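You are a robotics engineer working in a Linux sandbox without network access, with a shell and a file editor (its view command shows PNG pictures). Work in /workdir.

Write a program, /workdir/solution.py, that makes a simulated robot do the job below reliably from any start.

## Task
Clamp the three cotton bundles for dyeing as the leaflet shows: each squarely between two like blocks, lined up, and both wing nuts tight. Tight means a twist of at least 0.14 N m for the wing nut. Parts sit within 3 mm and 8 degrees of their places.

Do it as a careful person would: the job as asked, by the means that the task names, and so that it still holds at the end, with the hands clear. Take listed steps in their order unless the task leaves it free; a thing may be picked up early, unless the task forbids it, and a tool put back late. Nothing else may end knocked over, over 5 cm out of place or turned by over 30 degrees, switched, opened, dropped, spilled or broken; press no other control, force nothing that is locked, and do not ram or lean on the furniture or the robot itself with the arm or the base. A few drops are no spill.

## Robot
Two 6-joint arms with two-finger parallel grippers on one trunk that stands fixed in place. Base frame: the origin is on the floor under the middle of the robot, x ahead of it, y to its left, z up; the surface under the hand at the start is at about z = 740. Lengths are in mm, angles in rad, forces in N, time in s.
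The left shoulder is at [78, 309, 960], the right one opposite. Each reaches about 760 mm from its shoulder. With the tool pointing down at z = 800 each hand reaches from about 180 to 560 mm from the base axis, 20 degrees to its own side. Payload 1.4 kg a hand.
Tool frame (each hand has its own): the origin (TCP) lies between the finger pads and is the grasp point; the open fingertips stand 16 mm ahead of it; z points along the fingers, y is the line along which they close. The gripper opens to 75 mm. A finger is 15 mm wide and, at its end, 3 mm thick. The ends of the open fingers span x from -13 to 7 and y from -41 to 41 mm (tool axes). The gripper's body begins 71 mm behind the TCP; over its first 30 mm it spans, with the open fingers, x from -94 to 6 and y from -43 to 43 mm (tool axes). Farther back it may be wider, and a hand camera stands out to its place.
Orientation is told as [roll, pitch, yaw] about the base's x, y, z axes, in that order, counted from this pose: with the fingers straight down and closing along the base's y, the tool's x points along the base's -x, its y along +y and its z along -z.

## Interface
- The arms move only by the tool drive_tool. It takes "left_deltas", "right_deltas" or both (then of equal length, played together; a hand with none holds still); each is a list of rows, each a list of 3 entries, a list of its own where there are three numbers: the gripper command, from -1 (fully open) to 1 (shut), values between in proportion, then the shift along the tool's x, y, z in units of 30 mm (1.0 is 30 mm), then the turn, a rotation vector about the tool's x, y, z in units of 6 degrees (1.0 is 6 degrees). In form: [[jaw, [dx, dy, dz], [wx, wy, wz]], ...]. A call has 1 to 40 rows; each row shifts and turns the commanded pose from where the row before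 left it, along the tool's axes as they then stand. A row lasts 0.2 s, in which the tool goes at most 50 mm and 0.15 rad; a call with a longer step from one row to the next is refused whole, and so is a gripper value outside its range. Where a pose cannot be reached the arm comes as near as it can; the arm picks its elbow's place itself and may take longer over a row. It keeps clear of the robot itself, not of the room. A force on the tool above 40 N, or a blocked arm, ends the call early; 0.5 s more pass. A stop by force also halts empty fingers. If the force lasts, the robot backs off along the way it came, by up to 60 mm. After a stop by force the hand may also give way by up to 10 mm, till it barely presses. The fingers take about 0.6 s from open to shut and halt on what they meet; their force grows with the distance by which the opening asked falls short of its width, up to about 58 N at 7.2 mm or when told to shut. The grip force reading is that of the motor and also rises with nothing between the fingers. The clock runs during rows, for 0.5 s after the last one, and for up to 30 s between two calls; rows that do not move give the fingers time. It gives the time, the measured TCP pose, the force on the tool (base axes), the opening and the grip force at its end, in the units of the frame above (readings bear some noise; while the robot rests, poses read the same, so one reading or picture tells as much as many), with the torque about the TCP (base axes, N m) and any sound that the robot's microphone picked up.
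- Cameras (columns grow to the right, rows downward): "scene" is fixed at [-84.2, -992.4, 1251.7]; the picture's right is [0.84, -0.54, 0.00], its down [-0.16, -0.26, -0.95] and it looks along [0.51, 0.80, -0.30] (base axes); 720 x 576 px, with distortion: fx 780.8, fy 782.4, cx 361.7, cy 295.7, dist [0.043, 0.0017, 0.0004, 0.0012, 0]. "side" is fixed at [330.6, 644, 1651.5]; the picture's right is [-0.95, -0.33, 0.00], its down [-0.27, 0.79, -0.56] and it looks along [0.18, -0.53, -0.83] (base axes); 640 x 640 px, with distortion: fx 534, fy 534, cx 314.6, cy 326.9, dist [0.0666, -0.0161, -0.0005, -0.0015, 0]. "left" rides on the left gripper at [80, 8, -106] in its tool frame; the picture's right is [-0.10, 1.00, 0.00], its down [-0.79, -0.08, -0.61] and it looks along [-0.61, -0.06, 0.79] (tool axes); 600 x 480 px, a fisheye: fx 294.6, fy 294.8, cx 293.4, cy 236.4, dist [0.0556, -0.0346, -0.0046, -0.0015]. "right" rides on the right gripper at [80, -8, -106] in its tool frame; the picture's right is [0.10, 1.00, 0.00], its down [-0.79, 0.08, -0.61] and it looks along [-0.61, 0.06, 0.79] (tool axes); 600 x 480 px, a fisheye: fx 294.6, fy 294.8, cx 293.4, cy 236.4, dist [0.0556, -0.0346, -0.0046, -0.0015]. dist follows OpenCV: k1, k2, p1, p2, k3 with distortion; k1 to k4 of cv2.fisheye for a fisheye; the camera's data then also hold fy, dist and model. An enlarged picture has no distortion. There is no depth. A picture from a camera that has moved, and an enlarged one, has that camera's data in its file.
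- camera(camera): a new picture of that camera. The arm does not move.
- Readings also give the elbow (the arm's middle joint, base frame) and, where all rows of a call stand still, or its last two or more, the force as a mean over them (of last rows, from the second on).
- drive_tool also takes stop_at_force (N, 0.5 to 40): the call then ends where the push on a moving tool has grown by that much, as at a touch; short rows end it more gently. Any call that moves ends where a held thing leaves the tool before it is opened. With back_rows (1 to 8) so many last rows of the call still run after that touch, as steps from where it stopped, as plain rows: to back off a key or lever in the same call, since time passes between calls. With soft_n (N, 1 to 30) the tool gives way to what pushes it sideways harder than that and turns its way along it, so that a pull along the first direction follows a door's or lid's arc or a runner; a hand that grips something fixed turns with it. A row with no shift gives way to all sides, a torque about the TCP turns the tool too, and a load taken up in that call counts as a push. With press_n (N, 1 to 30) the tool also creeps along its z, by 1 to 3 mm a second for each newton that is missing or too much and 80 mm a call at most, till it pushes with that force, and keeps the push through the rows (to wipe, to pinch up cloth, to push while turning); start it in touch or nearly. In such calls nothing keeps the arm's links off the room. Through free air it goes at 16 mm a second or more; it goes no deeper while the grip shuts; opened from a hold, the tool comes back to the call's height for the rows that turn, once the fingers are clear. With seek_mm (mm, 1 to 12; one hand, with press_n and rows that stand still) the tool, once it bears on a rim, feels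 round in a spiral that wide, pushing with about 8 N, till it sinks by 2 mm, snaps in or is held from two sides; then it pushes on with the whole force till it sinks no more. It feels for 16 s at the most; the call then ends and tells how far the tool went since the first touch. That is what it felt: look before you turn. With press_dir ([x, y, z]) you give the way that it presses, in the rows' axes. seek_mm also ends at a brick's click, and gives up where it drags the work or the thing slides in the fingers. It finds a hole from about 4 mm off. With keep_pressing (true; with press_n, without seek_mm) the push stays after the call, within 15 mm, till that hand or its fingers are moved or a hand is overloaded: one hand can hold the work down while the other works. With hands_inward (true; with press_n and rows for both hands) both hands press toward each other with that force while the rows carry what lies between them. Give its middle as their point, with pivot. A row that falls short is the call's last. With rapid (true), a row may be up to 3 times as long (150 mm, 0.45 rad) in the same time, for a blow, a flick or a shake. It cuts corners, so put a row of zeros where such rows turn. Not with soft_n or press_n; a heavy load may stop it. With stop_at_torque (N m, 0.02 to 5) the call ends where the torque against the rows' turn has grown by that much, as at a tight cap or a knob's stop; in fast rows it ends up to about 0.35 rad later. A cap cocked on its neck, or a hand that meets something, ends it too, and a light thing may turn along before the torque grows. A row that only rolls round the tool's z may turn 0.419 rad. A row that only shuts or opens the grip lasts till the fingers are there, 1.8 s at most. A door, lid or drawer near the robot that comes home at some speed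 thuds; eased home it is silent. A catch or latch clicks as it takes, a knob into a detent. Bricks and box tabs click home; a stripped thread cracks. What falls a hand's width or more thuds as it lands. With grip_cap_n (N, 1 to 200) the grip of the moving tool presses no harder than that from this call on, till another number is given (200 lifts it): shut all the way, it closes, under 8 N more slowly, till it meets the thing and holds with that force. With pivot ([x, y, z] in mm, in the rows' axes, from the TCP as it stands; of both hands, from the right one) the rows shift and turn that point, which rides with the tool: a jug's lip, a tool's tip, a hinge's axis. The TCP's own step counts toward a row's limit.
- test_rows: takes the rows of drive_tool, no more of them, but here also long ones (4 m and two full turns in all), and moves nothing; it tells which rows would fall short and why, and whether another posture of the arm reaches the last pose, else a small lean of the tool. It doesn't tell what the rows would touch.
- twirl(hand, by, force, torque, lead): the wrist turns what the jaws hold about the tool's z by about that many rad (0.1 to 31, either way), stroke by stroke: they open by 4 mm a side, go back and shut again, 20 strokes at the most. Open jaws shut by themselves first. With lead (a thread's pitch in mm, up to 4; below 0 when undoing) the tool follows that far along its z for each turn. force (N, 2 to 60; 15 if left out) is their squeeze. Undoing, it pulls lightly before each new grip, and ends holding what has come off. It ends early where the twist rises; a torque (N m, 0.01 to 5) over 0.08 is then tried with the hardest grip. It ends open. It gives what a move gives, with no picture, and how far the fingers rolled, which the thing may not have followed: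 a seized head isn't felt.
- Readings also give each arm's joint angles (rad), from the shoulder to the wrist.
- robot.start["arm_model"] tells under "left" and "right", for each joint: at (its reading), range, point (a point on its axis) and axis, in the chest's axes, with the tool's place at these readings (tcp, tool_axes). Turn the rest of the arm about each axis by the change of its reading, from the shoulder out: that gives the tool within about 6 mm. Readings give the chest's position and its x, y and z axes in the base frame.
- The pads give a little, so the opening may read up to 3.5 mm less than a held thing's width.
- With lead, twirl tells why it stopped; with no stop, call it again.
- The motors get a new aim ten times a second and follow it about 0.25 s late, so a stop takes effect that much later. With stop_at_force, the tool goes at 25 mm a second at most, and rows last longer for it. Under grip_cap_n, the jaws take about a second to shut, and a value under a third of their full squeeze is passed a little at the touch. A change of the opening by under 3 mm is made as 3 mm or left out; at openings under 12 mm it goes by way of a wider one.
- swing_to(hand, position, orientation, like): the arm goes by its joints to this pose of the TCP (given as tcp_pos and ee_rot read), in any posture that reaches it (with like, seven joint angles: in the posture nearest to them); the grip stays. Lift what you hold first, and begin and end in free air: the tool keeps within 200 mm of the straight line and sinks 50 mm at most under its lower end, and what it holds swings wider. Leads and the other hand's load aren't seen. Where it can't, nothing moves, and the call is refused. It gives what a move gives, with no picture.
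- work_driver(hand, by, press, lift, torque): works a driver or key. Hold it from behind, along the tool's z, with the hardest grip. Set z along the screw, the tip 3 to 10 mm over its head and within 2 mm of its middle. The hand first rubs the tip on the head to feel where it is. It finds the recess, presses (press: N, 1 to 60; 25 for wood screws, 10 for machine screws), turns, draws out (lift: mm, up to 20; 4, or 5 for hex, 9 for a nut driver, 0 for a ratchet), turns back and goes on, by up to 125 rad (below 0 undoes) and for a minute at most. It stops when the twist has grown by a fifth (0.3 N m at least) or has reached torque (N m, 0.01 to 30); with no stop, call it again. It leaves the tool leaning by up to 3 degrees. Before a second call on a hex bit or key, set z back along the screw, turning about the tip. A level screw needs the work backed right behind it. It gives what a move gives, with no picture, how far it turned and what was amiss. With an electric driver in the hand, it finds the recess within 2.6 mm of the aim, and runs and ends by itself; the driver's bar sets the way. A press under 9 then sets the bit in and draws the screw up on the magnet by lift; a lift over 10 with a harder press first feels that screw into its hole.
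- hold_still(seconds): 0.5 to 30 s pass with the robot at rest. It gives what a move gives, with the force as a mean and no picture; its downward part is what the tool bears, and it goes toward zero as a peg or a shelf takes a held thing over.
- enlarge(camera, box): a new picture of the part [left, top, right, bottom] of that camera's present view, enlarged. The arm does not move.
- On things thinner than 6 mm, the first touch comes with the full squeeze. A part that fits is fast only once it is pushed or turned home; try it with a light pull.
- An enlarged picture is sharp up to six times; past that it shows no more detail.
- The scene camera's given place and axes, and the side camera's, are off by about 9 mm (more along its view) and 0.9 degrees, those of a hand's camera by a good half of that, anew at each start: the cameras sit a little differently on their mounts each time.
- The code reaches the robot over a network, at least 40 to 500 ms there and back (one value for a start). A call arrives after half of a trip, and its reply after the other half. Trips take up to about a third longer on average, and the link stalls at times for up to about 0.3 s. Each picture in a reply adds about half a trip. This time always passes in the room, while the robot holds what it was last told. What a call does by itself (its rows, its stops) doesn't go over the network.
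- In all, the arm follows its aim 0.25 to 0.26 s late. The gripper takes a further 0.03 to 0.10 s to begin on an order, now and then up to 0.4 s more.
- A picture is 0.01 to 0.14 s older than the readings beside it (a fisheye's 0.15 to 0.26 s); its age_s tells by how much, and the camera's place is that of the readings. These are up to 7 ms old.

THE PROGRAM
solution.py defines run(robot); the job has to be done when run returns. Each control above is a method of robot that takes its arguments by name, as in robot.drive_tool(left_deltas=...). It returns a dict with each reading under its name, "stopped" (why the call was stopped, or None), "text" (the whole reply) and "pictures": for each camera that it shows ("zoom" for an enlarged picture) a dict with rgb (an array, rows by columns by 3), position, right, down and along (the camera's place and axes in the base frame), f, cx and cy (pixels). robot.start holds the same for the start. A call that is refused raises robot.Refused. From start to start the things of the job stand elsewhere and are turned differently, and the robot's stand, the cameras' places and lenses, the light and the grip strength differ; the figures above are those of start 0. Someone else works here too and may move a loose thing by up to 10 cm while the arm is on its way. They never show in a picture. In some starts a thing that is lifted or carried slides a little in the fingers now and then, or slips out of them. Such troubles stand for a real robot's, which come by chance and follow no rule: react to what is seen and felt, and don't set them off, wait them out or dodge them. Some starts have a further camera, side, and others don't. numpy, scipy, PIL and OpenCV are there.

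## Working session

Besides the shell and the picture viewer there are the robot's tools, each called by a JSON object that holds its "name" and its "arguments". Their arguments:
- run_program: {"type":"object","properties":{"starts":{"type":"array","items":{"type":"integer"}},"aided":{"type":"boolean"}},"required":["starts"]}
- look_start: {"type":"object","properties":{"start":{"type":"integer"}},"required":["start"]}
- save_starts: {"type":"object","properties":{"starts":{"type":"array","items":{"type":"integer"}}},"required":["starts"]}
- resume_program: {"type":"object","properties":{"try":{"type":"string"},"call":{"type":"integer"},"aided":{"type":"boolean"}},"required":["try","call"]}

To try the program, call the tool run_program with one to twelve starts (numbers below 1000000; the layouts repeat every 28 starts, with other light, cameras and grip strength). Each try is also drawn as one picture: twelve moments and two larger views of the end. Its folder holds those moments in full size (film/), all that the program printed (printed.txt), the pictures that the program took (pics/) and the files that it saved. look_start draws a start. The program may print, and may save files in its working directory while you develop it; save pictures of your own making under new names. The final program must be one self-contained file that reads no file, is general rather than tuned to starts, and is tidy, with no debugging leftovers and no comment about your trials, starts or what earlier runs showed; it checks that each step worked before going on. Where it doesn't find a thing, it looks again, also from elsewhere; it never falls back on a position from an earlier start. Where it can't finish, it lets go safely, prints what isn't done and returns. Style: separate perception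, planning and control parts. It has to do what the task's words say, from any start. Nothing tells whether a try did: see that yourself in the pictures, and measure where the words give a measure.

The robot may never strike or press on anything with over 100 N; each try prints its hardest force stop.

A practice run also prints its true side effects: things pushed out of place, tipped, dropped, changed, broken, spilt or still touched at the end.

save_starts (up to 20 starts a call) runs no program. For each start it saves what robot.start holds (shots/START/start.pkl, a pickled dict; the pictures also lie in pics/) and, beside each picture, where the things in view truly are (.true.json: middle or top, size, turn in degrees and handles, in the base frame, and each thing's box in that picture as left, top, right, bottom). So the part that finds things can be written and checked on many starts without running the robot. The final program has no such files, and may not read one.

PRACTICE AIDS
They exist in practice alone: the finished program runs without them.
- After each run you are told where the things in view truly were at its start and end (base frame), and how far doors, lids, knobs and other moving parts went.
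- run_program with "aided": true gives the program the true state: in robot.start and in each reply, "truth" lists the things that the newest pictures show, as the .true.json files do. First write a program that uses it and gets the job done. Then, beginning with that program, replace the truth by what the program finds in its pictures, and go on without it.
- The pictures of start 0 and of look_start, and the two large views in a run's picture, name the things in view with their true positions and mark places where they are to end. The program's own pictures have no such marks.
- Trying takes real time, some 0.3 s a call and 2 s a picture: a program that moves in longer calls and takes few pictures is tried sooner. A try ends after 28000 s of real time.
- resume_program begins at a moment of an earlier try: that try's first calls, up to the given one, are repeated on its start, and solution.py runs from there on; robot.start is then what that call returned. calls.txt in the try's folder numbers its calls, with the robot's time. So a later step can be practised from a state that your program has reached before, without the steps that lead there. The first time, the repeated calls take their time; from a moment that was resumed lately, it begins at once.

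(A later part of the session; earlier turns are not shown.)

```bash
cd /workdir/dev; sed -n 271,520p p7_job.py; cat tail.py lib.py lg.sh walk.py m_rest.py
```

```text
                hand.travel(stand)
            seen |= self.scene.measure_ends(hand.arm, bar)
        if not seen:
            raise Trouble('the bar is not seen over the base')
        holes = apply(inverse(self.base.pose) @ bar.pose, [(x, 0, 0) for x in STUDS])
        misses = holes[np.argsort(holes[:, 0])] - [(x, 0, STUD_TOP) for x in STUDS]
        log('  watch', misses[0], misses[1], _err(self, bar)[-45:])
        return misses

    def fit_bar(self, bar, slot):
        hand = self.hands[bar.holder]
        goal = self.planner.best_turn(hand.arm, bar, self.base.pose @ slot.place, inverse(bar.local.value))[1]
        turned = pose((inverse(self.base.pose) @ goal)[:3, :3])

        def over_studs(first, second):
            """The tool's pose at which the holes are so high over the studs' tips."""
            lean = shift(z=STUD_TOP + (first + second) / 2) @ turn(y=(first - second) / (STUDS[1] - STUDS[0]))
            return self.base.pose @ lean @ turned @ inverse(bar.local.value)

        def engage(end, *heights):
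            hand.drive([over_studs(*heights)], speed=CREEP)
            for width in (3.0, 4.5, None):
                if watch()[end, 2] < -2.8:
                    return True
                if width:
                    hand.stir(over_studs(*heights), width)
            return False

        hand.travel(over_studs(22, 28))
        watcher = next(other for other in self.hands.values() if other is not hand)
        watcher.set_opening(WIDEST_OPENING)
        watch = functools.partial(self.watch, watcher, self.planner.watch_poses(watcher.arm, hand.arm, over_studs(8, 8)), bar)
        for _ in range(4):
            watch()
            for _ in range(3):
                hand.travel(over_studs(4, 10))
                if np.abs((watch() - [(0, 0, 4), (0, 0, 10)]) * (1, 1, 0.5)).max() < 1.0:
                    break
            if engage(0, -5, 3) and engage(1, -7, -5):
                hand.drive([over_studs(-12, -12)], speed=CREEP)
                if watch()[:, 2].max() < -8:
                    break
            hand.rise(30, CREEP)
        else:
            raise Trouble('the bar does not go over the studs')
        hand.drive([over_studs(*[slot.place[2, 3] - STUD_TOP - 0.5] * 2)], speed=CREEP)
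        self.let_go(hand, bar, self.base)
        watch()

    def sits(self, part, slot):
        if part.shape is NUT:
            return part.holder is self.base
        miss = twist_between(slot.shape.turned_like(slot.place, part.local.value), part.local.value)
        log('  sits', slot.label, _fmt(miss))
        allowed = min(slot.tolerance + 0.2 * (slot.attempts - 1), 2.4)
        return length(miss[:2]) < allowed and abs(miss[2]) < 2.5 and length(miss[3:5]) < 3.5 * DEG and abs(miss[5]) < 4 * DEG

    def fill(self, slot):
        """One step toward having a part in the slot; tells whether it is there."""
        if not self.position_base(leeway=20 if slot.shape is not NUT else math.inf):
            return False
        used = [other.part for other in self.slots if other is not slot]
        parts = [part for part in self.scene.standing(*used) if part.shape is slot.shape]
        parts = [part for part in parts if part.holder is self.base] or parts
        if not parts:
            raise Trouble(f'no {slot.shape.name} is found')
        goal = self.base.pose @ slot.place
        moves = [(self.planner.direct(part, goal), part) for part in parts]
        moves = [(move, part) for move, part in moves if move]
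        if not moves:
            part = min(parts, key=lambda part: min(arm.polar(part.position)[1] for arm in self.scene.arms))
            self.bring(part, self.planner.builder(), goal)
            return False
        move, part = min(moves, key=lambda option: option[0].cost)
        self.take(part, move)
        self.check_hold(move.arm, part)
        slot.attempts += 1
        {BAR: self.fit_bar, NUT: self.start_nut}.get(part.shape, self.insert)(part, slot)
        if not self.sits(part, slot):
            return False
        slot.part, part.settled = part, part.shape is not NUT
        if slot.is_pocket or part.shape is BAR:
            part.local.reset(slot.shape.turned_like(slot.place, part.local.value), SEATED)
        return True

    # ---------------------------------------------------------------- the nuts

    def height_on_base(self, part):
        return apply(inverse(self.base.pose), part.position)[2]

    def is_on_stud(self, hand, nut):
        """Whether the pressed nut has sunk over the stud's tip, allowing for the give of the arm."""
        give = max(0.0, hand.reply[hand.arm.name + '_force'][2]) / ARM_STIFFNESS
        self.base.local.loosen(DRAGGED)
        self.sight(hand.arm, nut)
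        log('  pressed', _abs(shift(z=-STUD_TOP) @ inverse(self.base.pose) @ nut.pose), 'give %.1f' % give)
        return self.height_on_base(nut) + give < STUD_TOP - 2

    def start_nut(self, nut, slot):
        """Set the held nut on its stud and give it its first half turn."""
        hand, tip = self.hands[nut.holder], shift(slot.place[0, 3], 0, STUD_TOP)
        for _ in range(4):
            room = self.planner.stroke_room(hand.arm, self.base.pose @ tip @ inverse(nut.local.value))
            place = tip @ turn(z=2 * STROKE_END - room)
            self.line_up(hand, nut, shift(z=30) @ place, 6)
            self.line_up(hand, nut, shift(z=12) @ place, 0.6)
            with contextlib.suppress(Trouble):
                hand.drive([self.base.pose @ shift(z=-2.5) @ place @ inverse(nut.local.value)], speed=CREEP)
            turned = sum(hand.screw(nut.position, angle * DEG, advance)[0] for angle, advance in ((60, 0.5), (50, 3), (70, 1)))
            if self.is_on_stud(hand, nut):
                break
            hand.screw(nut.position, -turned - 15 * DEG, -3)
            hand.rise(25, CREEP)
        else:
            raise Trouble('the nut does not go on the stud')
        on_base = inverse(self.base.pose) @ nut.pose
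        self.let_go(hand, nut, self.base)
        nut.local.reset(level_pose(tip[0, 3], 0, on_base[2, 3], yaw_of(on_base)), spread(0.2, 1.5, 0.5, 4))

    def follow_nut(self, arm, nut):
        """Measure a nut on its stud, and the clamp, which may have been dragged or turned."""
        nut.local.loosen(spread(0, 0.2, 0, 6))
        self.base.local.loosen(DRAGGED)
        if not self.scene.measure_stud(arm, nut):
            self.base.local.loosen(4 * DRAGGED)
            if not (self.scene.measure_clamp(arm) and self.scene.measure_stud(arm, nut)):
                raise Trouble('the nut is not seen on its stud')
        log('  nut', _abs(nut.local.value), 'base', _abs(self.base.pose))

    def grip_nut(self, hand, nut, grasp):
        """Open the fingers, turn them back round the nut, and grip it for a new stroke."""
        arm, grip = hand.arm, GRIPS['nut']
        hand.open(grip.release)
        hand.drive(self.planner.sweep(arm, arm.pose, self.planner.stroke_start(arm, nut.pose, grasp)))
        self.follow_nut(arm, nut)
        hand.drive([NUT.turned_like(nut.pose, arm.pose @ inverse(grasp)) @ grasp], speed=CREEP)
        if abs(hand.close(grip.force) - grip.width + 1) > 3:
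            raise Trouble('the fingers missed the wings')

    def turn_nut(self, hand, nut, torques):
        """One stroke, in smaller steps the nearer the nut is to tight; tells whether it came tight.

        The loose clamp slips on the table at about 0.25 N m, so a nut that turns the clamp along is tight too.
        """
        clamp_yaw, step = yaw_of(self.base.pose), math.pi
        while (room := self.planner.stroke_room(hand.arm, hand.arm.pose)) > 3 * DEG:
            bearing = torques[-1] - np.median(torques) > 0.07
            if self.height_on_base(nut) < BAR_TOP + 2 or step < math.pi:
                step = 3 * DEG if bearing else 12 * DEG
            angle = min(step, room)
            turned, torque = hand.screw(nut.position, angle, THREAD_PITCH * angle / (2 * math.pi) + 0.25 * bearing)
            if abs(hand.arm.opening - GRIPS['nut'].width) > 4:
                raise Trouble('the wings slipped out of the fingers')
            nut.local.value = nut.local.value @ level_pose(0, 0, -THREAD_PITCH * turned / (2 * math.pi), -turned)
            torques.append(torque)
            held_up = turned < angle - 4 * DEG
            if torque > 0.11 or held_up:
                self.follow_nut(hand.arm, nut)
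                twist = torque - np.median(torques)
                log('  twist %.2f' % twist, 'along %.1f' % (wrap(clamp_yaw - yaw_of(self.base.pose)) / DEG))
                if self.height_on_base(nut) < BAR_TOP + 3 and (
                        twist > AMPLY_TIGHT or torque > TIGHT and wrap(clamp_yaw - yaw_of(self.base.pose)) > 2.5 * DEG):
                    return True
                if held_up and step < math.pi:
                    raise Trouble('the hand is held up')
                step = min(step, 12 * DEG) if held_up else step
        return False

    def tighten(self, slot):
        """Screw the nut down stroke by stroke until it is tight."""
        nut, move = slot.part, self.planner.turning(slot.part)
        if move is None:
            raise Trouble('the nut is out of reach')
        hand, torques = self.hand_for(move.arm), [0.03]
        hand.set_opening(GRIPS['nut'].release)
        hand.travel(shift(z=30) @ self.planner.stroke_start(hand.arm, nut.pose, move.grasp))
        self.follow_nut(hand.arm, nut)
        for _ in range(MOST_STROKES):
            self.grip_nut(hand, nut, move.grasp)
            if self.turn_nut(hand, nut, torques):
                hand.open(GRIPS['nut'].release)
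                hand.rise(LOOK_HEIGHT)
                slot.tight = True
                return True
        raise Trouble('the nut does not come tight')

    # ---------------------------------------------------------------- the whole

    def empty_hands(self):
        """Put back what the hands hold, and note what they have lost."""
        for arm, hand in self.hands.items():
            for part in self.scene.parts:
                if part.holder is arm and abs(arm.opening - GRIPS[part.shape.name].width) < 6:
                    self.set_down(part, self.taken_from)
                elif part.holder is arm:
                    part.put(None, flat_on_table(part.pose), ON_TABLE)
                    part.found = False
            if hand.jaw > 0.99:
                hand.open(min(WIDEST_OPENING, arm.opening + 14))

    def recover(self):
        """Empty the hands, and find what is missing."""
        self.empty_hands()
        for arm, hand in self.hands.items():
            if arm.pose[2, 3] < TABLE_Z + 130 and not all(part.found for part in self.scene.parts):
                hand.rise(TABLE_Z + 140 - arm.pose[2, 3], FAST)
                self.scene.scan(arm)
        self.search()

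    def persist(self, step, *arguments):
        """Repeat a step until it tells that it is done."""
        trouble = None
        for _ in range(TRIES):
            try:
                if trouble:
                    self.recover()
                trouble = None
                if step(*arguments):
                    return
            except Trouble as error:
                trouble = error
        raise Unfinished(trouble or 'a step did not work out')

    def stand_back(self):
        with contextlib.suppress(Trouble):
            self.empty_hands()
        for hand in self.hands.values():
            with contextlib.suppress(Trouble):
                hand.park()

    def run(self):
        try:
            self.persist(self.survey)
            self.persist(self.position_base)
            for slot in self.slots:
                self.persist(self.fill, slot)
            for slot in self.slots[-2:]:
                self.persist(self.tighten, slot)
        except Unfinished as reason:
            print(f'Stopped: {reason}.')
        self.stand_back()
        undone = [f'the {slot.label} is not in place' for slot in self.slots if slot.part is None]
        undone += [f'the {slot.label} is not tight' for slot in self.slots[-2:] if not slot.tight]
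        print('Not done: ' + '; '.join(undone) + '.' if undone else 'The three bundles are clamped and both wing nuts are tight.')


def run(robot):
    Job(robot).run()


# ---------------------------------------------------------------- development only
import pickle as _pickle, time as _time, traceback as _tb
np.set_printoptions(precision=1, suppress=True, linewidth=200)
_LOG = open('log.txt', 'w'); _FITS = []; _TRUTHS = []; _ST = dict(call=0, truth=None, t=0)
def log(*a): print('[%d %.0fs]' % (_ST['call'], _ST['t']), *a, file=_LOG, flush=True)
def _fmt(t): return '(%.1f %.1f %.1f|%.1f %.1f %.1f)' % (*t[:3], *(t[3:] / DEG))
def _abs(p): return '(%.1f %.1f %.1f yaw %.1f tilt %.1f)' % (*p[:3, 3], yaw_of(p) / DEG, tilt_of(p) / DEG)
class _Proxy:
    def __init__(s, robot): s._r = robot; s.start = robot.start; s.Refused = robot.Refused
    def __getattr__(s, name):
        def call(**k):
            _ST['call'] += 1
            try: r = getattr(s._r, name)(**k)
            except Exception as e: log('REFUSED', name, e); raise
            if r.get('truth'): _ST['truth'] = r['truth']
            if 'time' in r: _ST['t'] = r['time']
            if name not in ('camera', 'enlarge'):
                h = 'left' if 'left_deltas' in k or k.get('hand') == 'left' else 'right'
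                o = {a: b for a, b in k.items() if 'deltas' not in a}
                log(name, h, len(k.get(h + '_deltas', [])), o or '', r.get(h + '_tcp_pos'), 'F', r.get(h + '_mean force') or r.get(h + '_force'), 'T', r.get(h + '_wrist_torque'), 'w', r.get(h + '_grip_width'), r.get(h + '_gripper_force'), r['stopped'] or '',
                    *[l for l in r['text'].split('\n') if (':' not in l[:26] and 'joints allow' not in l) or 'sound' in l.lower() or 'heard' in l.lower()][:3])
            return r
        return call
def _true(part):
    T = _ST['truth']
    if not T: return None
    if isinstance(T, dict): T = T['things']
    c = [t for t in T if part.shape.name in t['name'].split()]
    if not c: return None
    t = min(c, key=lambda t: length(np.array(t['centre']) - part.position - (0, 0, part.shape.height / 2)))
    z = t['foot_top_z'][0] if not t.get('tilt') or part.shape is BASE else t['centre'][2] - part.shape.height / 2
    return level_pose(*(np.array(t['centre']) - 6.25 * ('triangle' in t['name']) * heading((t['yaw'] + 90) * DEG))[:2], z, t['yaw'] * DEG), t.get('tilt', 0)
def _err(job, part):
    t = _true(part)
    if t is None: return ''
    d = part.position - t[0][:3, 3]; out = 'err %s %.1f' % (d, wrap(yaw_of(part.pose) - yaw_of(t[0]), part.shape.symmetry) / DEG)
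    b = _true(job.base)
    if b is not None and part is not job.base and part.holder is not None:
        a = inverse(job.base.pose) @ part.pose; c = inverse(b[0]) @ t[0]
        out = 'onbase est %s true %s %s' % (_abs(a), _abs(c), t[1])
    return out
_match = match
def match(view, shape, expected, doubt):
    fit = _match(view, shape, expected, doubt)
    nm = lambda s: s.name if s.name != 'finger' else round(np.abs(s.corners[:, 1]).min() * 2)
    _FITS.append(dict(call=getattr(view, 'call', 0), shape=nm(shape), expected=expected, doubt=doubt, screens=[(nm(s), p, m) for s, p, m in view.screens], place=fit.place, support=fit.support, shown=fit.shown))
    return fit
def _wrap(cls, name, after):
    f = getattr(cls, name)
    def g(self, *a, **k):
        r = f(self, *a, **k); after(self, r, *a); return r
    setattr(cls, name, g)
_wrap(Scene, '_view', lambda s, v, *a: setattr(v, 'call', _ST['call']))
def _m(tag):
    def after(s, ok, view, part, *a):
        f = _FITS[-1]
        log(' ', tag, '#%d' % (len(_FITS) - 1), part.shape.name, s.parts.index(part), 'OK' if ok else 'FAIL', 'sup %.2f shown %.2f d %.0f' % (f['support'], f['shown'], length(f['place'][:3, 3])), _fmt(twist_between(f['expected'], f['place'])), _err(s, part) if ok else '')
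    return after
_wrap(Scene, 'measure', _m('measure')); _wrap(Scene, '_adopt', _m('adopt'))
_wrap(Scene, 'calibrate_camera', lambda s, ok, arm: log('calibrate', arm.calibrated, '%.2f' % max(f['support'] for f in _FITS[-7:]), _fmt(twist_between(np.eye(4), arm.mount.value))))
def _state(job):
    s = job.scene; H = [None, s.base] + s.arms
    return dict(cov=s.estimate.covariance.copy(), values=[u.value for u in s.estimate.unknowns], parts=[(H.index(p.holder), p.found) for p in s.parts], table=s.table_outline, depth=s.table_depth,
                arms=[(a.read, a.lens, a.opening, job.hands[a].jaw) for a in s.arms], slots=[s.parts.index(x.part) if x.part else None for x in getattr(job, 'slots', [])],
                lenses={a.name: {k: v for k, v in job.scene.robot.start['pictures'][a.name].items() if k != 'rgb'} for a in s.arms}, call=_ST['call'])
def _restore(job, st):
    s = job.scene; H = [None, s.base] + s.arms
    s.estimate.covariance[:] = st['cov']; s.table_outline = st['table']; s.table_depth = st.get('depth', 660)
    for u, v in zip(s.estimate.unknowns, st['values']): u.value = v
    for p, (h, f) in zip(s.parts, st['parts']): p.holder, p.found = H[h], f
    for a, (r, l, o, j) in zip(s.arms, st['arms']): a.read, a.lens, a.opening, job.hands[a].jaw = r, l, o, j
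    for x, i in zip(getattr(job, 'slots', []), st['slots']):
        x.part = None if i is None else s.parts[i]
        if x.part:
            x.part.settled = x.shape is not NUT
            if x.is_pocket: x.part.local.reset(x.shape.turned_like(x.place, x.part.local.value), SEATED)
def checkpoint(job, tag):
    _pickle.dump(_state(job), open('state_%04d.pkl' % _ST['call'], 'wb')); log('CHECKPOINT', tag)
def report(job):
    for a in job.scene.arms: log(a.name, 'errors', a.errors.value[:12] / DEG, a.errors.value[12:])
    for i, p in enumerate(job.scene.parts): log(i, p.shape.name, _abs(p.pose) if p.found else 'MISSING')
def _trace(name):
    if not hasattr(Job, name): return
    f = getattr(Job, name)
    def g(self, *a, **k):
        d = lambda x: '%s%d' % (x.shape.name, self.scene.parts.index(x)) if isinstance(x, Part) else getattr(x, 'label', None) or (x.arm.name if hasattr(x, 'arm') else '')
        if name in ('fit_bar', 'start_nut', 'tighten'): verdict(self, self.scene.robot, False)
        if name in CHECKPOINTS: checkpoint(self, name + ' ' + ' '.join(map(d, a)))
        else: log('>', name, *map(d, a))
        try: return f(self, *a, **k)
        except Trouble as e: log('TROUBLE in', name, e); raise
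    setattr(Job, name, g)
CHECKPOINTS = ['fill', 'slide_base', 'tighten', 'draw_in']
for _n in CHECKPOINTS + ['survey', 'take', 'set_down', 'recover', 'bring', 'insert', 'start_nut', 'fit_bar']: _trace(_n)
def verdict(job, px, show=True):
    """True errors of the parts on the base, from the practice aid."""
    if not _ST['truth']: return
    T = px.camera(camera='scene').get('truth'); T = T['things'] if isinstance(T, dict) else T
    b = [t for t in T if 'base' in t['name'].split()][0]; B = level_pose(*b['centre'][:2], TABLE_Z, b['yaw'] * DEG)
    e = job.base.pose; dy = wrap(yaw_of(e) - yaw_of(B), math.pi)
    def centroid(t):
        c = np.array(t['centre'], float)
        return c - 6.25 * heading((t['yaw'] + 90) * DEG) if 'triangle' in t['name'] else c
    B = level_pose(*b['centre'][:2], TABLE_Z, yaw_of(e) - dy); out = []
    for s in job.slots:
        c = [(t, apply(inverse(B), centroid(t)) - s.place[:3, 3] - (0, 0, s.shape.height / 2)) for t in T if s.shape.name in t['name'].split()]
        if not c or s.part is None: continue
        t, d = min(c, key=lambda o: length(o[1]))
        out.append('%s(%.0f %.0f|%.0f)' % (s.shape.name[:2], d[0], d[1], wrap(t['yaw'] * DEG - yaw_of(B), s.shape.symmetry) / DEG if s.shape is not NUT else t['centre'][2]))
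        if show: log('true', s.label, d, 'est', _fmt(twist_between(s.shape.turned_like(s.place, s.part.local.value), s.part.local.value)))
    log('VERDICT', *out); _TRUTHS.append((_ST['call'], T)); _pickle.dump(_TRUTHS, open('truths.pkl', 'wb'))
    if show: print(*out)
RESUME = None; MAIN = None
def run(robot):
    px = _Proxy(robot); t0 = _time.process_time()
    if RESUME:
        st = _pickle.loads(__import__('base64').b64decode(RESUME)); _ST['call'] = st['call']
        px.start = dict(robot.start, pictures={k: dict(v, rgb=np.zeros((480, 600, 3))) for k, v in st['lenses'].items()})
    job = Job(px)
    if RESUME: _restore(job, st)
    try: MAIN(job) if MAIN else job.run()
    except Exception: log(_tb.format_exc()); print(_tb.format_exc().strip().split("\n")[-1])
    report(job); checkpoint(job, 'end')
    try: verdict(job, px)
    except Exception: log(_tb.format_exc())
    _pickle.dump(_FITS, open('fits.pkl', 'wb'))
    print('calls', _ST['call'], 'sim', _ST['t'], 'cpu %.0f' % (_time.process_time() - t0), 'missing', [p.shape.name for p in job.scene.parts if not p.found])
import glob,os,pickle,sys
_d=os.path.dirname(os.path.abspath(__file__))
for _f in sorted(glob.glob(_d+'/p[0-9]_*.py')): exec(compile(open(_f).read(),_f,'exec'))
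from mont import mont
sys.path.insert(0,'/workdir')
np.set_printoptions(precision=2,suppress=True,linewidth=200)
def overlay(view,items,S=2,crop=None):
    im=cv2.resize(view.rgb.astype(np.uint8),None,fx=S,fy=S,interpolation=cv2.INTER_CUBIC); allp=[]
    for shape,place in items:
        e=project_edges(view,shape,place); allp.append(e.uv)
        for p,o in zip(e.uv,e.outline): cv2.circle(im,tuple(int(round(x*16)) for x in (p+.5)*S-.5),14,(255,0,255) if o else (0,255,0),-1,cv2.LINE_AA,4)
    if crop and len(np.vstack(allp)):
        p=np.vstack(allp)*S; c=(p.min(0)+p.max(0))/2; r=(p.max(0)-p.min(0)).max()/2+crop
        im=cv2.getRectSubPix(im,(int(2*r),int(2*r)),tuple(c))
    return im
def true_pose(t): return level_pose(t['centre'][0],t['centre'][1],t['foot_top_z'][0],t['yaw']*DEG)
def reading_pose(r,h): return pose(Rotation.from_euler('xyz',r[h+'_ee_rot']).as_matrix()@FINGERS_DOWN,r[h+'_tcp_pos'])
def restored(run,call):
    from layouts import start
    run=run if '/' in run else glob.glob(f'/workdir/runs/{run}*')[0]
    fs=sorted(glob.glob(run+'/state_*.pkl')); f=[x for x in fs if int(x[-8:-4])<=call][-1]; st=pickle.load(open(f,'rb'))
    class R: pass
    r=R(); r.start=start(int(run.split('start')[-1])%28); job=Job(r)
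    t=open(_d+'/tail.py').read(); exec(t[t.index('def _restore'):t.index('def checkpoint')],globals()); _restore(job,st); return job
#!/bin/bash
# lg.sh RUN [from] [to] : short log
f=$(ls -d /workdir/runs/$1* | head -1)/log.txt
awk -v a=${2:-0} -v b=${3:-99999} '/^\[/{n=substr($1,2)+0} n>=a&&n<=b' $f | grep -E "${4:-CHECKPOINT|TROUBLE|> |line_up|down|sits|FAIL|REFUSED|Error|stop|reach}" | cut -c1-${5:-170}
"""walk.py RUN: upper block minus lower block / bar minus base, in the base's axes, averaged over groups of truths"""
from fitview import *
run=folder(sys.argv[1]); TT=pickle.load(open(run+'/truths.pkl','rb')); rows=[]
for c,T in TT:
    g=lambda n:[t for t in T if n in t['name'].split()]
    b=g('base')[0]; R=rotation((0,0,-b['yaw']*DEG)); row=[c]
    cen=lambda t:np.array(t['centre'],float)-6.25*('triangle' in t['name'])*heading((t['yaw']+90)*DEG)
    for n in('round','square','triangle'):
        ts=sorted(g(n),key=lambda t:t['centre'][2]); row+=list((R@(cen(ts[-1])-cen(ts[0])))[:2]) if len(ts)==2 else [np.nan]*2
    row+=list((R@(cen(g('bar')[0])-cen(b)))[:2]); tri=sorted(g('triangle'),key=lambda t:t['centre'][2]); row+=list((R@(cen(tri[0])-cen(b)))[:2]-(76,-4))
    row+=[t['centre'][2] for t in g('nut')][:2]+[np.nan]*(2-len(g('nut'))); rows.append(row)
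rows=np.array(rows); n=int(sys.argv[2]) if sys.argv[2:] else 6
import warnings; warnings.simplefilter('ignore')
for k in range(0,len(rows),n): print(np.nanmean(rows[k:k+n],0).round(1))
def main(job):
    job.scene.robot.camera(camera='scene')
    _wrap(Hand, 'screw', lambda s, r, *a: verdict(job, job.scene.robot, False) if abs(a[1]) > 0.5 else None)
    _wrap(Job, 'grip_nut', lambda s, r, *a: verdict(job, job.scene.robot, False))
    _wrap(Job, 'line_up', lambda s, r, *a: verdict(job, job.scene.robot, False))
    for slot in job.slots:
        if slot.part is None:
            job.persist(job.fill, slot)
    for slot in job.slots[-2:]:
        job.persist(job.tighten, slot)
    job.stand_back()
```

```bash
cd /workdir/dev; export OMP_NUM_THREADS=1 OPENBLAS_NUM_THREADS=1; ./lg.sh 043_start46 0 60 'measure|adopt|calibrate|drive|errors' 200 | head -120; cat fitview.py
```

```text
[1 0s] calibrate True 0.85 (-5.2 1.8 0.5|0.1 -0.1 0.1)
[2 0s]   adopt #7 round 0 FAIL sup 0.92 shown 0.66 d 422 (3.2 1.4 8.1|1.7 7.4 -4.3) 
[2 0s]   adopt #8 round 0 OK sup 0.90 shown 1.00 d 449 (16.2 -1.4 20.0|-1.4 8.3 -2.1) err [-13.3  -0.3  -0. ] -0.1
[2 0s]   adopt #9 square 1 OK sup 0.89 shown 1.00 d 402 (-1.1 1.3 8.2|-0.2 -3.1 -1.1) err [-12.   -5.2   0. ] -1.2
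[2 0s]   adopt #10 square 4 OK sup 0.85 shown 1.00 d 458 (7.3 9.0 5.9|-3.0 0.6 3.9) err [-18.3 -14.3   0. ] 0.4
[2 0s]   adopt #11 triangle 2 OK sup 0.94 shown 0.91 d 486 (-3.2 -3.9 -1.4|-1.9 2.2 -10.8) err [-24.5 -14.   -0. ] -0.3
[2 0s]   adopt #13 base 10 FAIL sup 0.78 shown 0.59 d 546 (-9.9 1.2 -5.1|-2.7 0.3 0.2) 
[3 0s] calibrate True 0.91 (1.0 -1.7 9.1|0.6 0.0 0.2)
[4 0s]   adopt #21 bundle 6 OK sup 0.97 shown 1.00 d 484 (12.2 1.8 11.7|-2.7 -1.1 0.4) err [ 7.7 -2.2  0. ] -0.6
[4 0s]   adopt #22 bundle 7 OK sup 0.98 shown 1.00 d 496 (-17.2 -12.6 7.1|-0.8 2.7 2.1) err [11.8  0.8  0. ] -1.4
[5 0s]   adopt #23 nut 11 OK sup 0.77 shown 1.00 d 407 (0.4 -9.6 -5.8|-1.5 -0.5 -0.5) err [ 5.8  2.1 -0. ] -0.5
[6 0s]   adopt #24 nut 12 OK sup 0.75 shown 1.00 d 444 (-0.4 -0.7 0.0|-0.4 -0.3 33.6) err [ 7.3  1.5 -0. ] -1.4
[7 12s] drive_tool right 17  [316.3, -421.2, 944.4] F [-0.08, 0.27, 0.85] T [0.0, 0.0, 0.01] w 75.0 0.0 
[8 17s] drive_tool left 18  [371.6, 159.5, 937.7] F [0.21, 0.11, 0.87] T [0.0, 0.01, 0.02] w 75.0 0.1 
[9 17s]   measure #25 round 0 OK sup 0.86 shown 1.00 d 321 (47.0 34.0 8.5|-0.7 -0.9 10.0) err [34.7  0.   0. ] -0.1
[9 17s]   measure #26 triangle 2 FAIL sup 0.21 shown 1.00 d 379 (7.4 -20.1 -5.7|0.6 2.4 6.6) 
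[9 17s]   measure #27 square 4 FAIL sup 0.11 shown 1.00 d 379 (2.1 7.9 3.1|0.0 -0.4 3.7) 
[9 17s]   adopt #28 round 3 OK sup 0.87 shown 1.00 d 377 (-6.2 1.0 8.1|1.3 -2.2 1.8) err [ 36.2 -12.2   0. ] 0.3
[9 17s]   adopt #29 triangle 2 OK sup 0.89 shown 1.00 d 419 (2.6 -5.0 1.5|-0.1 -1.9 -0.7) err [ 32.4 -25.8  -0. ] -12.0
[9 17s]   adopt #30 bundle 8 OK sup 0.96 shown 0.91 d 599 (-44.3 -30.3 -28.7|2.2 -2.0 -1.1) err [-99.3  24.9  -0. ] -12.7
[9 17s]   adopt #31 bar 9 OK sup 0.97 shown 0.89 d 457 (-33.1 -8.7 -2.0|-1.5 -1.2 0.6) err [ 17.6 -48.3  -0. ] -12.2
[9 17s]   adopt #33 base 10 OK sup 0.88 shown 0.97 d 367 (0.8 1.7 -4.1|-0.2 2.0 1.5) err [ -5.6 -28.2  -0. ] -13.2
[10 24s] drive_tool left 12  [477.4, 117.1, 913.4] F [0.63, 0.04, 0.54] T [0.0, 0.03, -0.04] w 75.0 0.1 
[11 24s]   measure #34 base 10 FAIL sup 0.40 shown 1.00 d 284 (2.9 8.7 5.4|-1.6 0.7 0.0) 
[11 24s]   measure #35 bar 9 OK sup 0.79 shown 0.98 d 375 (3.9 0.6 3.1|-0.1 -1.4 1.2) err [ 22.3 -57.2  -0. ] -11.7
[11 24s]   measure #36 round 0 FAIL sup 0.52 shown 0.25 d 297 (4.0 -7.0 5.1|0.3 -0.7 -3.3) 
[11 24s]   measure #38 bundle 7 OK sup 0.76 shown 0.94 d 397 (-59.0 2.2 -3.3|2.6 1.5 -10.7) err [-26.1  -1.   -0. ] -9.5
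[11 24s]   measure #39 round 3 FAIL sup 0.28 shown 1.00 d 338 (-2.5 5.7 7.1|0.5 0.5 1.0) 
[11 24s]   measure #40 triangle 2 FAIL sup 0.44 shown 1.00 d 370 (6.0 4.4 3.2|0.7 -0.2 1.3) 
[11 24s]   measure #42 bundle 6 OK sup 0.80 shown 1.00 d 459 (22.6 10.0 -5.7|-2.8 -0.5 -8.8) err [-32.3  -5.1  -0.1] -6.7
[11 24s]   adopt #43 round 3 OK sup 0.93 shown 0.81 d 356 (1.6 -0.1 1.0|0.7 -0.7 0.3) err [60.3 -1.  -0. ] 0.2
[11 24s]   adopt #44 triangle 2 OK sup 0.89 shown 1.00 d 381 (5.3 -4.3 -0.3|-0.2 -0.6 -9.3) err [ 58.  -12.6  -0. ] -10.4
[11 24s]   adopt #46 base 10 OK sup 0.88 shown 0.98 d 284 (-1.8 0.4 0.2|-0.9 0.9 0.4) err [22.5 -3.6 -0. ] -10.1
[12 33s] drive_tool left 18  [430.1, 412.9, 933.7] F [0.54, 0.13, 0.44] T [0.01, 0.01, 0.02] w 75.0 0.0 
[13 33s]   measure #47 square 1 FAIL sup 0.09 shown 0.84 d 281 (-11.0 -1.9 0.0|0.3 0.7 1.0) 
[13 33s]   measure #48 square 4 FAIL sup 0.18 shown 1.00 d 324 (-0.5 -5.3 1.5|-0.5 0.4 8.0) 
[13 33s]   measure #49 base 10 FAIL sup 0.20 shown 0.81 d 408 (-1.6 -5.4 2.4|-0.4 0.2 -0.1) 
[13 33s]   measure #50 bar 9 FAIL sup 0.29 shown 0.87 d 450 (2.9 7.1 -9.0|1.1 -0.3 0.9) 
[13 33s]   measure #51 round 0 FAIL sup 0.06 shown 1.00 d 306 (11.6 7.7 0.0|0.4 -0.6 -1.0) 
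[13 33s]   measure #52 round 3 FAIL sup 0.27 shown 1.00 d 351 (-3.5 -14.2 -0.3|-0.1 0.6 1.6) 
[13 33s]   measure #53 triangle 2 FAIL sup 0.30 shown 0.71 d 393 (15.7 -2.2 4.3|-0.4 -0.9 -2.7) 
[13 33s]   adopt #54 round 0 OK sup 0.91 shown 1.00 d 286 (0.5 0.8 2.9|-0.6 0.8 -0.2) err [-0.6 -0.2  0. ] -0.4
[13 33s]   adopt #55 round 3 OK sup 0.92 shown 1.00 d 312 (-0.4 0.8 1.3|-0.2 -0.5 0.0) err [  4.  -12.7   0. ] -0.4
[13 33s]   adopt #56 square 1 OK sup 0.95 shown 1.00 d 290 (0.7 0.4 0.9|0.1 -0.4 -0.6) err [14.5 -1.1  0. ] -9.3
[13 33s]   adopt #57 square 4 OK sup 0.93 shown 1.00 d 341 (1.8 -1.9 -0.2|0.2 -0.1 0.4) err [ 16.2 -20.3  -0. ] -10.3
[13 33s]   adopt #58 triangle 5 OK sup 0.92 shown 1.00 d 363 (-2.3 0.6 0.9|-0.2 -1.2 31.0) err [ 37.1 -13.3   0. ] -10.1
[14 39s] drive_tool right 17  [390.0, -168.9, 936.0] F [-0.13, 0.0, 0.78] T [-0.01, -0.02, 0.02] w 75.0 0.1 
[15 39s]   measure #60 bundle 8 OK sup 0.97 shown 1.00 d 339 (26.2 -28.6 0.3|1.8 -0.0 7.9) err [-27.9  -2.6   0.1] -3.9
[15 39s]   measure #61 bundle 6 OK sup 0.97 shown 0.87 d 379 (-0.3 0.1 0.2|-0.2 -0.2 3.5) err [-20.3  -9.7  -0.2] -4.4
[15 39s]   measure #62 bundle 7 OK sup 0.95 shown 1.00 d 405 (-2.8 -1.0 -1.0|0.3 1.4 4.0) err [-6.9 -9.7 -0.6] -6.3
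[16 44s] drive_tool right 13  [505.1, -126.9, 909.2] F [2.8, 1.27, 0.5] T [0.01, 0.0, 0.03] w 75.0 0.1 
[17 44s]   measure #63 bundle 7 OK sup 0.97 shown 1.00 d 304 (-1.0 10.3 5.0|0.8 0.9 1.6) err [-1.9 -2.2 -0.6] -4.0
[17 44s]   measure #64 bundle 6 OK sup 0.98 shown 1.00 d 286 (-1.1 -1.3 0.5|-0.2 -0.5 -0.1) err [-8.2 -2.7  0.4] -3.4
[17 44s]   measure #66 base 10 OK sup 0.89 shown 0.89 d 410 (-0.6 -16.7 3.5|3.4 -0.4 2.7) err [15.3 -0.7  0.2] -4.8
[17 44s]   measure #67 bundle 8 OK sup 0.97 shown 0.63 d 276 (-0.8 -2.2 -1.3|-0.2 0.1 -0.3) err [-17.4   2.7  -0.1] -4.7
[18 49s] drive_tool right 18  [461.6, -405.6, 934.9] F [0.11, 0.17, 0.8] T [0.0, 0.01, -0.02] w 75.0 0.1 
[19 49s]   measure #69 bundle 8 OK sup 0.94 shown 1.00 d 324 (-6.7 -16.3 -1.1|-2.4 1.9 0.2) err [-7.4 -4.2 -0.1] -3.8
[19 49s]   measure #70 bundle 6 OK sup 0.90 shown 1.00 d 396 (-7.9 3.7 0.2|0.2 1.0 -0.7) err [-7.8 -3.8  0.5] -3.2
[19 49s]   measure #71 bundle 7 OK sup 0.93 shown 1.00 d 456 (-1.5 1.5 -0.3|0.3 0.5 1.4) err [ 0.8 -2.3 -1.1] -3.6
[20 57s] drive_tool left 22  [516.2, -6.0, 856.9] F [-0.29, 0.47, -0.93] T [0.0, -0.02, 0.01] w 40.0 0.1 
[21 57s]   measure #73 base 10 OK sup 0.93 shown 0.64 d 238 (2.8 31.1 5.1|-2.2 1.9 -2.1) err [30.1 -0.5  0.4] -4.2
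[21 57s]   measure #74 bundle 7 OK sup 0.97 shown 1.00 d 277 (12.4 -3.5 -0.5|-0.7 1.7 -1.1) err [ 2.  -1.8 -1.2] -4.1
[21 57s]   measure #75 bar 9 OK sup 0.80 shown 0.69 d 379 (7.1 5.1 0.6|0.2 0.0 0.4) err [ 37.2 -30.8   0.3] -4.9
[21 57s]   measure #76 nut 12 OK sup 0.64 shown 1.00 d 234 (4.4 -2.0 -2.8|0.3 -0.3 0.1) err [ 9.2  2.1 -0.1] -4.1
[21 57s]   measure #77 bundle 6 OK sup 0.79 shown 1.00 d 326 (-2.9 1.2 -5.9|-1.0 -0.7 -0.2) err [-3.7 -6.7 -0.1] -4.4
[21 57s]   measure #78 bundle 8 OK sup 0.98 shown 1.00 d 376 (-0.4 2.8 0.2|1.1 -0.7 -0.2) err [-10.1  -0.6   0.1] -4.8
[22 62s] drive_tool left 9  [527.1, 8.6, 855.6] F [0.59, -0.08, -0.54] T [0.03, 0.06, 0.04] w 40.0 0.1 
[23 62s]   measure #79 base 10 OK sup 0.92 shown 0.67 d 228 (3.9 3.1 3.6|-0.5 -0.5 -0.0) err [31.3 -4.9  0.1] -5.9
[23 62s]   measure #81 bundle 7 OK sup 0.96 shown 1.00 d 286 (4.8 -7.9 0.5|-0.9 1.2 -1.4) err [ 10.2 -11.6  -0.8] -6.3
[23 62s]   measure #82 bar 9 OK sup 0.80 shown 0.70 d 365 (2.6 -5.2 -1.8|0.2 0.4 0.2) err [ 36.5 -31.9   0.2] -4.8
[23 62s]   measure #84 nut 12 OK sup 0.62 shown 1.00 d 246 (-1.8 -4.2 0.9|0.1 0.3 0.1) err [ 9.2 -5.   0.1] -3.6
[23 62s]   measure #85 bundle 6 OK sup 0.79 shown 1.00 d 334 (-2.2 2.4 2.7|-0.4 -0.1 0.5) err [-1.8 -5.9 -0.1] -4.1
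[23 62s]   measure #86 bundle 8 OK sup 0.97 shown 1.00 d 390 (-1.3 0.0 0.9|0.7 -0.4 0.4) err [-9.2 -1.2 -0. ] -4.5
[24 67s] drive_tool left 6  [508.8, 19.0, 799.5] F [-3.2, 2.0, -2.2] T [0.01, 0.07, -0.02] w 40.0 0.0 stopped in row 3 (left hand): the force on the tool passed its limit at 40 N (the readings are fro
[24 67s] TROUBLE in slide_base stopped in row 3 (left hand): the force on the tool passed its limit at 40 N (the readings are from after the stop); the commanded pose is now the measured one
[25 71s] drive_tool left 13  [546.8, -2.9, 871.1] F [2.94, -2.2, -0.16] T [0.01, -0.02, 0.04] w 40.0 0.0 
[26 71s]   measure #87 base 10 OK sup 0.90 shown 0.44 d 221 (-4.2 5.7 0.8|1.6 0.6 0.2) err [30.8 -1.  -0.3] -5.4
[26 71s]   measure #88 bundle 7 OK sup 0.96 shown 1.00 d 267 (4.2 1.0 -2.2|-0.6 0.2 -0.1) err [ 7.6 -7.7 -1.3] -6.2
[26 71s]   measure #89 bar 9 OK sup 0.76 shown 0.55 d 359 (1.3 -3.6 -0.2|-0.4 -0.1 -0.1) err [ 36.  -28.8   0.2] -4.5
[26 71s]   measure #90 nut 12 OK sup 0.65 shown 1.00 d 230 (-0.1 -0.5 -0.8|-0.5 1.0 -1.4) err [ 9.5 -1.1 -0.1] -4.2
[26 71s]   measure #91 bundle 6 OK sup 0.92 shown 1.00 d 317 (-1.0 0.8 -0.3|-0.6 0.4 0.2) err [-0.3 -5.8 -0.3] -3.8
[26 71s]   measure #92 bundle 8 OK sup 0.98 shown 0.89 d 375 (0.0 -0.1 -0.2|0.5 -0.5 0.1) err [-7.2 -1.2 -0.2] -4.1
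[27 75s] drive_tool left 7  [545.0, 1.9, 822.2] F [-0.52, 0.13, 0.71] T [0.01, 0.03, 0.04] w 40.0 0.0 
[28 77s] drive_tool left 6 {'grip_cap_n': 55} [545.1, 2.0, 822.1] F [-3.06, 2.46, 1.15] T [-0.07, -0.03, -0.01] w 5.0 49.8 
[29 82s] drive_tool left 18  [379.1, 36.0, 822.5] F [2.54, -1.83, 1.54] T [-0.01, 0.1, 0.0] w 5.0 50.0 
[30 83s] drive_tool left 3  [374.3, 40.4, 819.7] F [0.76, -0.68, 0.11] T [0.0, -0.05, 0.02] w 40.0 0.1 
[31 85s] drive_tool left 8  [373.8, 40.2, 879.6] F [0.69, 0.14, -1.07] T [0.01, -0.03, 0.05] w 40.0 0.2 
[32 85s]   measure #93 base 10 OK sup 0.88 shown 0.44 d 228 (3.5 -5.1 -2.1|1.0 -0.6 6.9) err [ 34.1 -17.1  -0.4] -5.0
[32 85s]   measure #95 bundle 7 OK sup 0.97 shown 0.43 d 407 (-3.7 -20.1 1.3|0.2 -0.5 1.5) err [  7.5 -22.1  -0.8] -4.5
[32 85s]   measure #96 bundle 6 OK sup 0.92 shown 1.00 d 456 (0.6 11.6 1.4|-0.1 0.7 -0.3) err [ 1.1 -5.9 -0.3] -3.4
[33 92s] drive_tool left 18  [409.9, 329.6, 820.9] F [-0.71, 0.27, 0.63] T [-0.03, 0.02, 0.0] w 60.0 0.1 
[34 92s]   measure #97 base 10 FAIL sup 0.31 shown 0.85 d 285 (7.3 -16.4 -5.8|-3.6 1.0 1.5) 
[34 92s]   measure #98 round 0 OK sup 0.86 shown 1.00 d 189 (14.7 -4.7 -2.8|0.0 0.2 0.9) err [ 10.8 -10.4  -0. ] 0.0
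[34 92s]   measure #100 round 3 OK sup 0.95 shown 0.80 d 238 (2.4 -10.6 -6.2|-0.7 0.4 -0.5) err [  9.1 -14.7  -0.2] -0.2
[34 92s]   measure #101 square 1 FAIL sup 0.49 shown 1.00 d 196 (-3.2 -7.4 -3.7|-0.3 0.2 0.6) 
[34 92s]   measure #103 square 4 OK sup 0.92 shown 1.00 d 273 (-7.5 -4.3 -5.2|0.6 0.0 1.9) err [ 14.  -18.9  -0.3] -4.4
[34 92s]   measure #104 triangle 2 FAIL sup 0.26 shown 0.57 d 322 (12.5 -0.6 6.0|0.0 -1.0 -3.3) 
[34 92s]   adopt #105 square 1 OK sup 0.94 shown 1.00 d 194 (2.4 0.8 -0.9|1.1 0.3 0.3) err [17.9 -9.8 -0. ] -3.4
[35 98s] drive_tool left 13  [414.9, 347.9, 814.6] F [-0.3, 0.01, 0.99] T [0.0, 0.02, -0.01] w 60.0 0.0 
[36 98s]   measure #106 round 0 OK sup 0.89 shown 1.00 d 185 (0.5 1.3 -0.1|-0.3 0.5 -0.8) err [10.9 -8.6 -0. ] -0.2
[36 98s]   measure #107 square 1 OK sup 0.93 shown 1.00 d 184 (-0.3 1.0 -1.4|0.6 0.2 0.2) err [17.5 -9.6 -0. ] -3.2
[36 98s]   measure #108 round 3 OK sup 0.91 shown 0.68 d 231 (2.2 -0.6 -1.9|-1.0 -0.1 0.2) err [ 11.  -13.7  -0.3] 0.2
[36 98s]   measure #109 square 4 OK sup 0.95 shown 1.00 d 261 (2.0 -2.2 -2.3|0.2 -0.1 0.1) err [ 15.4 -17.7  -0.4] -4.2
[37 100s] drive_tool left 6  [415.4, 348.7, 771.2] F [-0.06, -0.41, 0.99] T [0.06, -0.01, 0.02] w 60.0 0.0 
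[38 103s] drive_tool left 6 {'grip_cap_n': 30} [415.2, 348.2, 770.5] F [-0.55, -0.33, 0.45] T [0.01, -0.02, -0.03] w 36.5 29.8 
[39 105s] drive_tool left 6  [414.0, 348.0, 813.1] F [0.2, -0.35, -0.97] T [0.02, -0.01, 0.01] w 36.5 28.9 
[40 105s]   measure #110 round 0 OK sup 0.79 shown 0.75 d 151 (1.7 2.7 -2.0|3.0 -0.2 -0.0) onbase est (-153.7 -81.5 42.7 yaw -160.5 tilt 2.7) true (-160.4 -54.4 42.0 yaw 17.0 tilt 0.0) 0
[41 109s] drive_tool left 16  [462.8, 240.1, 819.7] F [-0.31, 0.25, 0.66] T [0.02, 0.06, 0.0] w 36.5 29.7 
[42 109s]   measure #111 bar 9 FAIL sup 0.36 shown 0.53 d 334 (1.4 7.2 -4.7|0.8 0.2 0.3) 
[42 109s]   measure #112 round 3 OK sup 0.92 shown 1.00 d 233 (9.6 2.8 0.4|0.4 0.1 3.4) err [ 15.  -12.4  -0.2] 0.4
[42 109s]   measure #113 square 1 OK sup 0.92 shown 0.55 d 230 (2.9 0.6 -0.9|0.5 0.7 0.5) err [21.2 -7.2  0. ] -2.6
[42 109s]   measure #114 triangle 2 FAIL sup 0.34 shown 1.00 d 293 (-13.3 1.6 -4.6|0.4 0.9 0.8) 
[42 109s]   measure #115 square 4 OK sup 0.90 shown 1.00 d 298 (2.8 -2.1 -3.4|0.9 -0.3 0.3) err [ 19.2 -15.   -1. ] -3.8
[42 109s]   measure #117 bundle 7 OK sup 0.92 shown 1.00 d 439 (-17.8 0.4 -6.1|0.3 -0.3 -0.5) err [ -5.1 -11.1  -1.3] -3.6
[42 109s]   adopt #118 triangle 2 OK sup 0.87 shown 1.00 d 273 (6.3 -4.6 -1.5|-0.1 -0.5 5.8) err [ 13.7 -14.8  -0. ] -2.8
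[43 109s]   measure #119 round 0 OK sup 0.78 shown 0.75 d 151 (-0.4 -0.6 -0.8|0.4 -0.0 -0.2) onbase est (-77.3 4.4 47.2 yaw -138.9 tilt 0.7) true (-78.2 21.5 48.0 yaw 38.0 tilt 0.0) 3
[44 115s] drive_tool left 16  [416.5, 344.5, 818.3] F [-0.03, 0.25, 0.57] T [-0.02, 0.0, -0.02] w 36.5 30.0 
[45 115s]   measure #120 square 1 OK sup 0.93 shown 1.00 d 212 (-2.8 1.6 -1.7|-0.3 0.2 -0.6) err [21.7 -6.2  0.1] -2.3
[45 115s]   measure #122 bar 9 OK sup 0.97 shown 0.68 d 363 (3.3 20.8 -4.6|-0.1 0.4 1.4) err [ 15.4 -18.9  -0.8] -2.3
[45 115s]   measure #123 triangle 2 OK sup 0.93 shown 1.00 d 293 (2.0 -1.9 -0.2|-0.5 -0.6 -0.3) err [ 17.2 -13.2   0. ] -2.9
"""fitview.py RUNFOLDER fit numbers... [refit] -> m.png (magenta/green: fit; yellow: expected)"""
from lib import *
import json
from PIL import Image
SH={s.name:s for s in BLOCKS+[BUNDLE,BAR,BASE,NUT,PALM,gripper_shape(39)]}
sh=lambda n: SH[n] if isinstance(n,str) else finger_shape(n)
def picture(run,call):
    calls=[int(l.split()[0]) for l in open(run+'/calls.txt') if l.split()[-1] in('camera','enlarge')]
    fs=sorted((f for f in glob.glob(run+'/pics/*.png') if not os.path.basename(f).startswith('000')),key=lambda f:int(os.path.basename(f).split('_')[0]))
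    f=fs[calls.index(call)-len(calls)]; j=json.load(open(f[:-3]+'json')); j['rgb']=np.array(Image.open(f).convert('RGB')); return j
def load(run,f):
    v=View(picture(run,f['call'])); v.screens=[(sh(n),p,m) for n,p,m in f['screens']]; return v
def folder(x): return x if '/' in x else glob.glob(f'/workdir/runs/{x}*')[0]
if __name__=='__main__':
    run=folder(sys.argv[1]); F=pickle.load(open(run+'/fits.pkl','rb')); ims=[]; A=sys.argv[2:]
    for i in [int(x) for x in A if x.isdigit()]:
        f=F[i]; v=load(run,f); s=sh(f['shape']); place,sup=f['place'],f['support']
        if 'refit' in A: fit=match(v,s,f['expected'],f['doubt']); place,sup=fit.place,fit.support
        e=project_edges(v,s,place); ext=np.ptp(e.uv,axis=0).max() if len(e.uv) else 600; S=int(np.clip(450/ext,1,8))
        im=overlay(v,[(s,place)] if 'bare' not in A else [],S=S,crop=None if 'full' in A or 'bare' in A else 60); im=cv2.resize(im,(600,int(600*im.shape[0]/im.shape[1])))
        cv2.putText(im,'#%d c%d %s %.2f'%(i,f['call'],f['shape'],sup),(4,22),0,.7,(255,0,0),2); ims.append(im)
    mont(ims,cols=min(3,len(ims)),w=600 if len(ims)<7 else 480)
```

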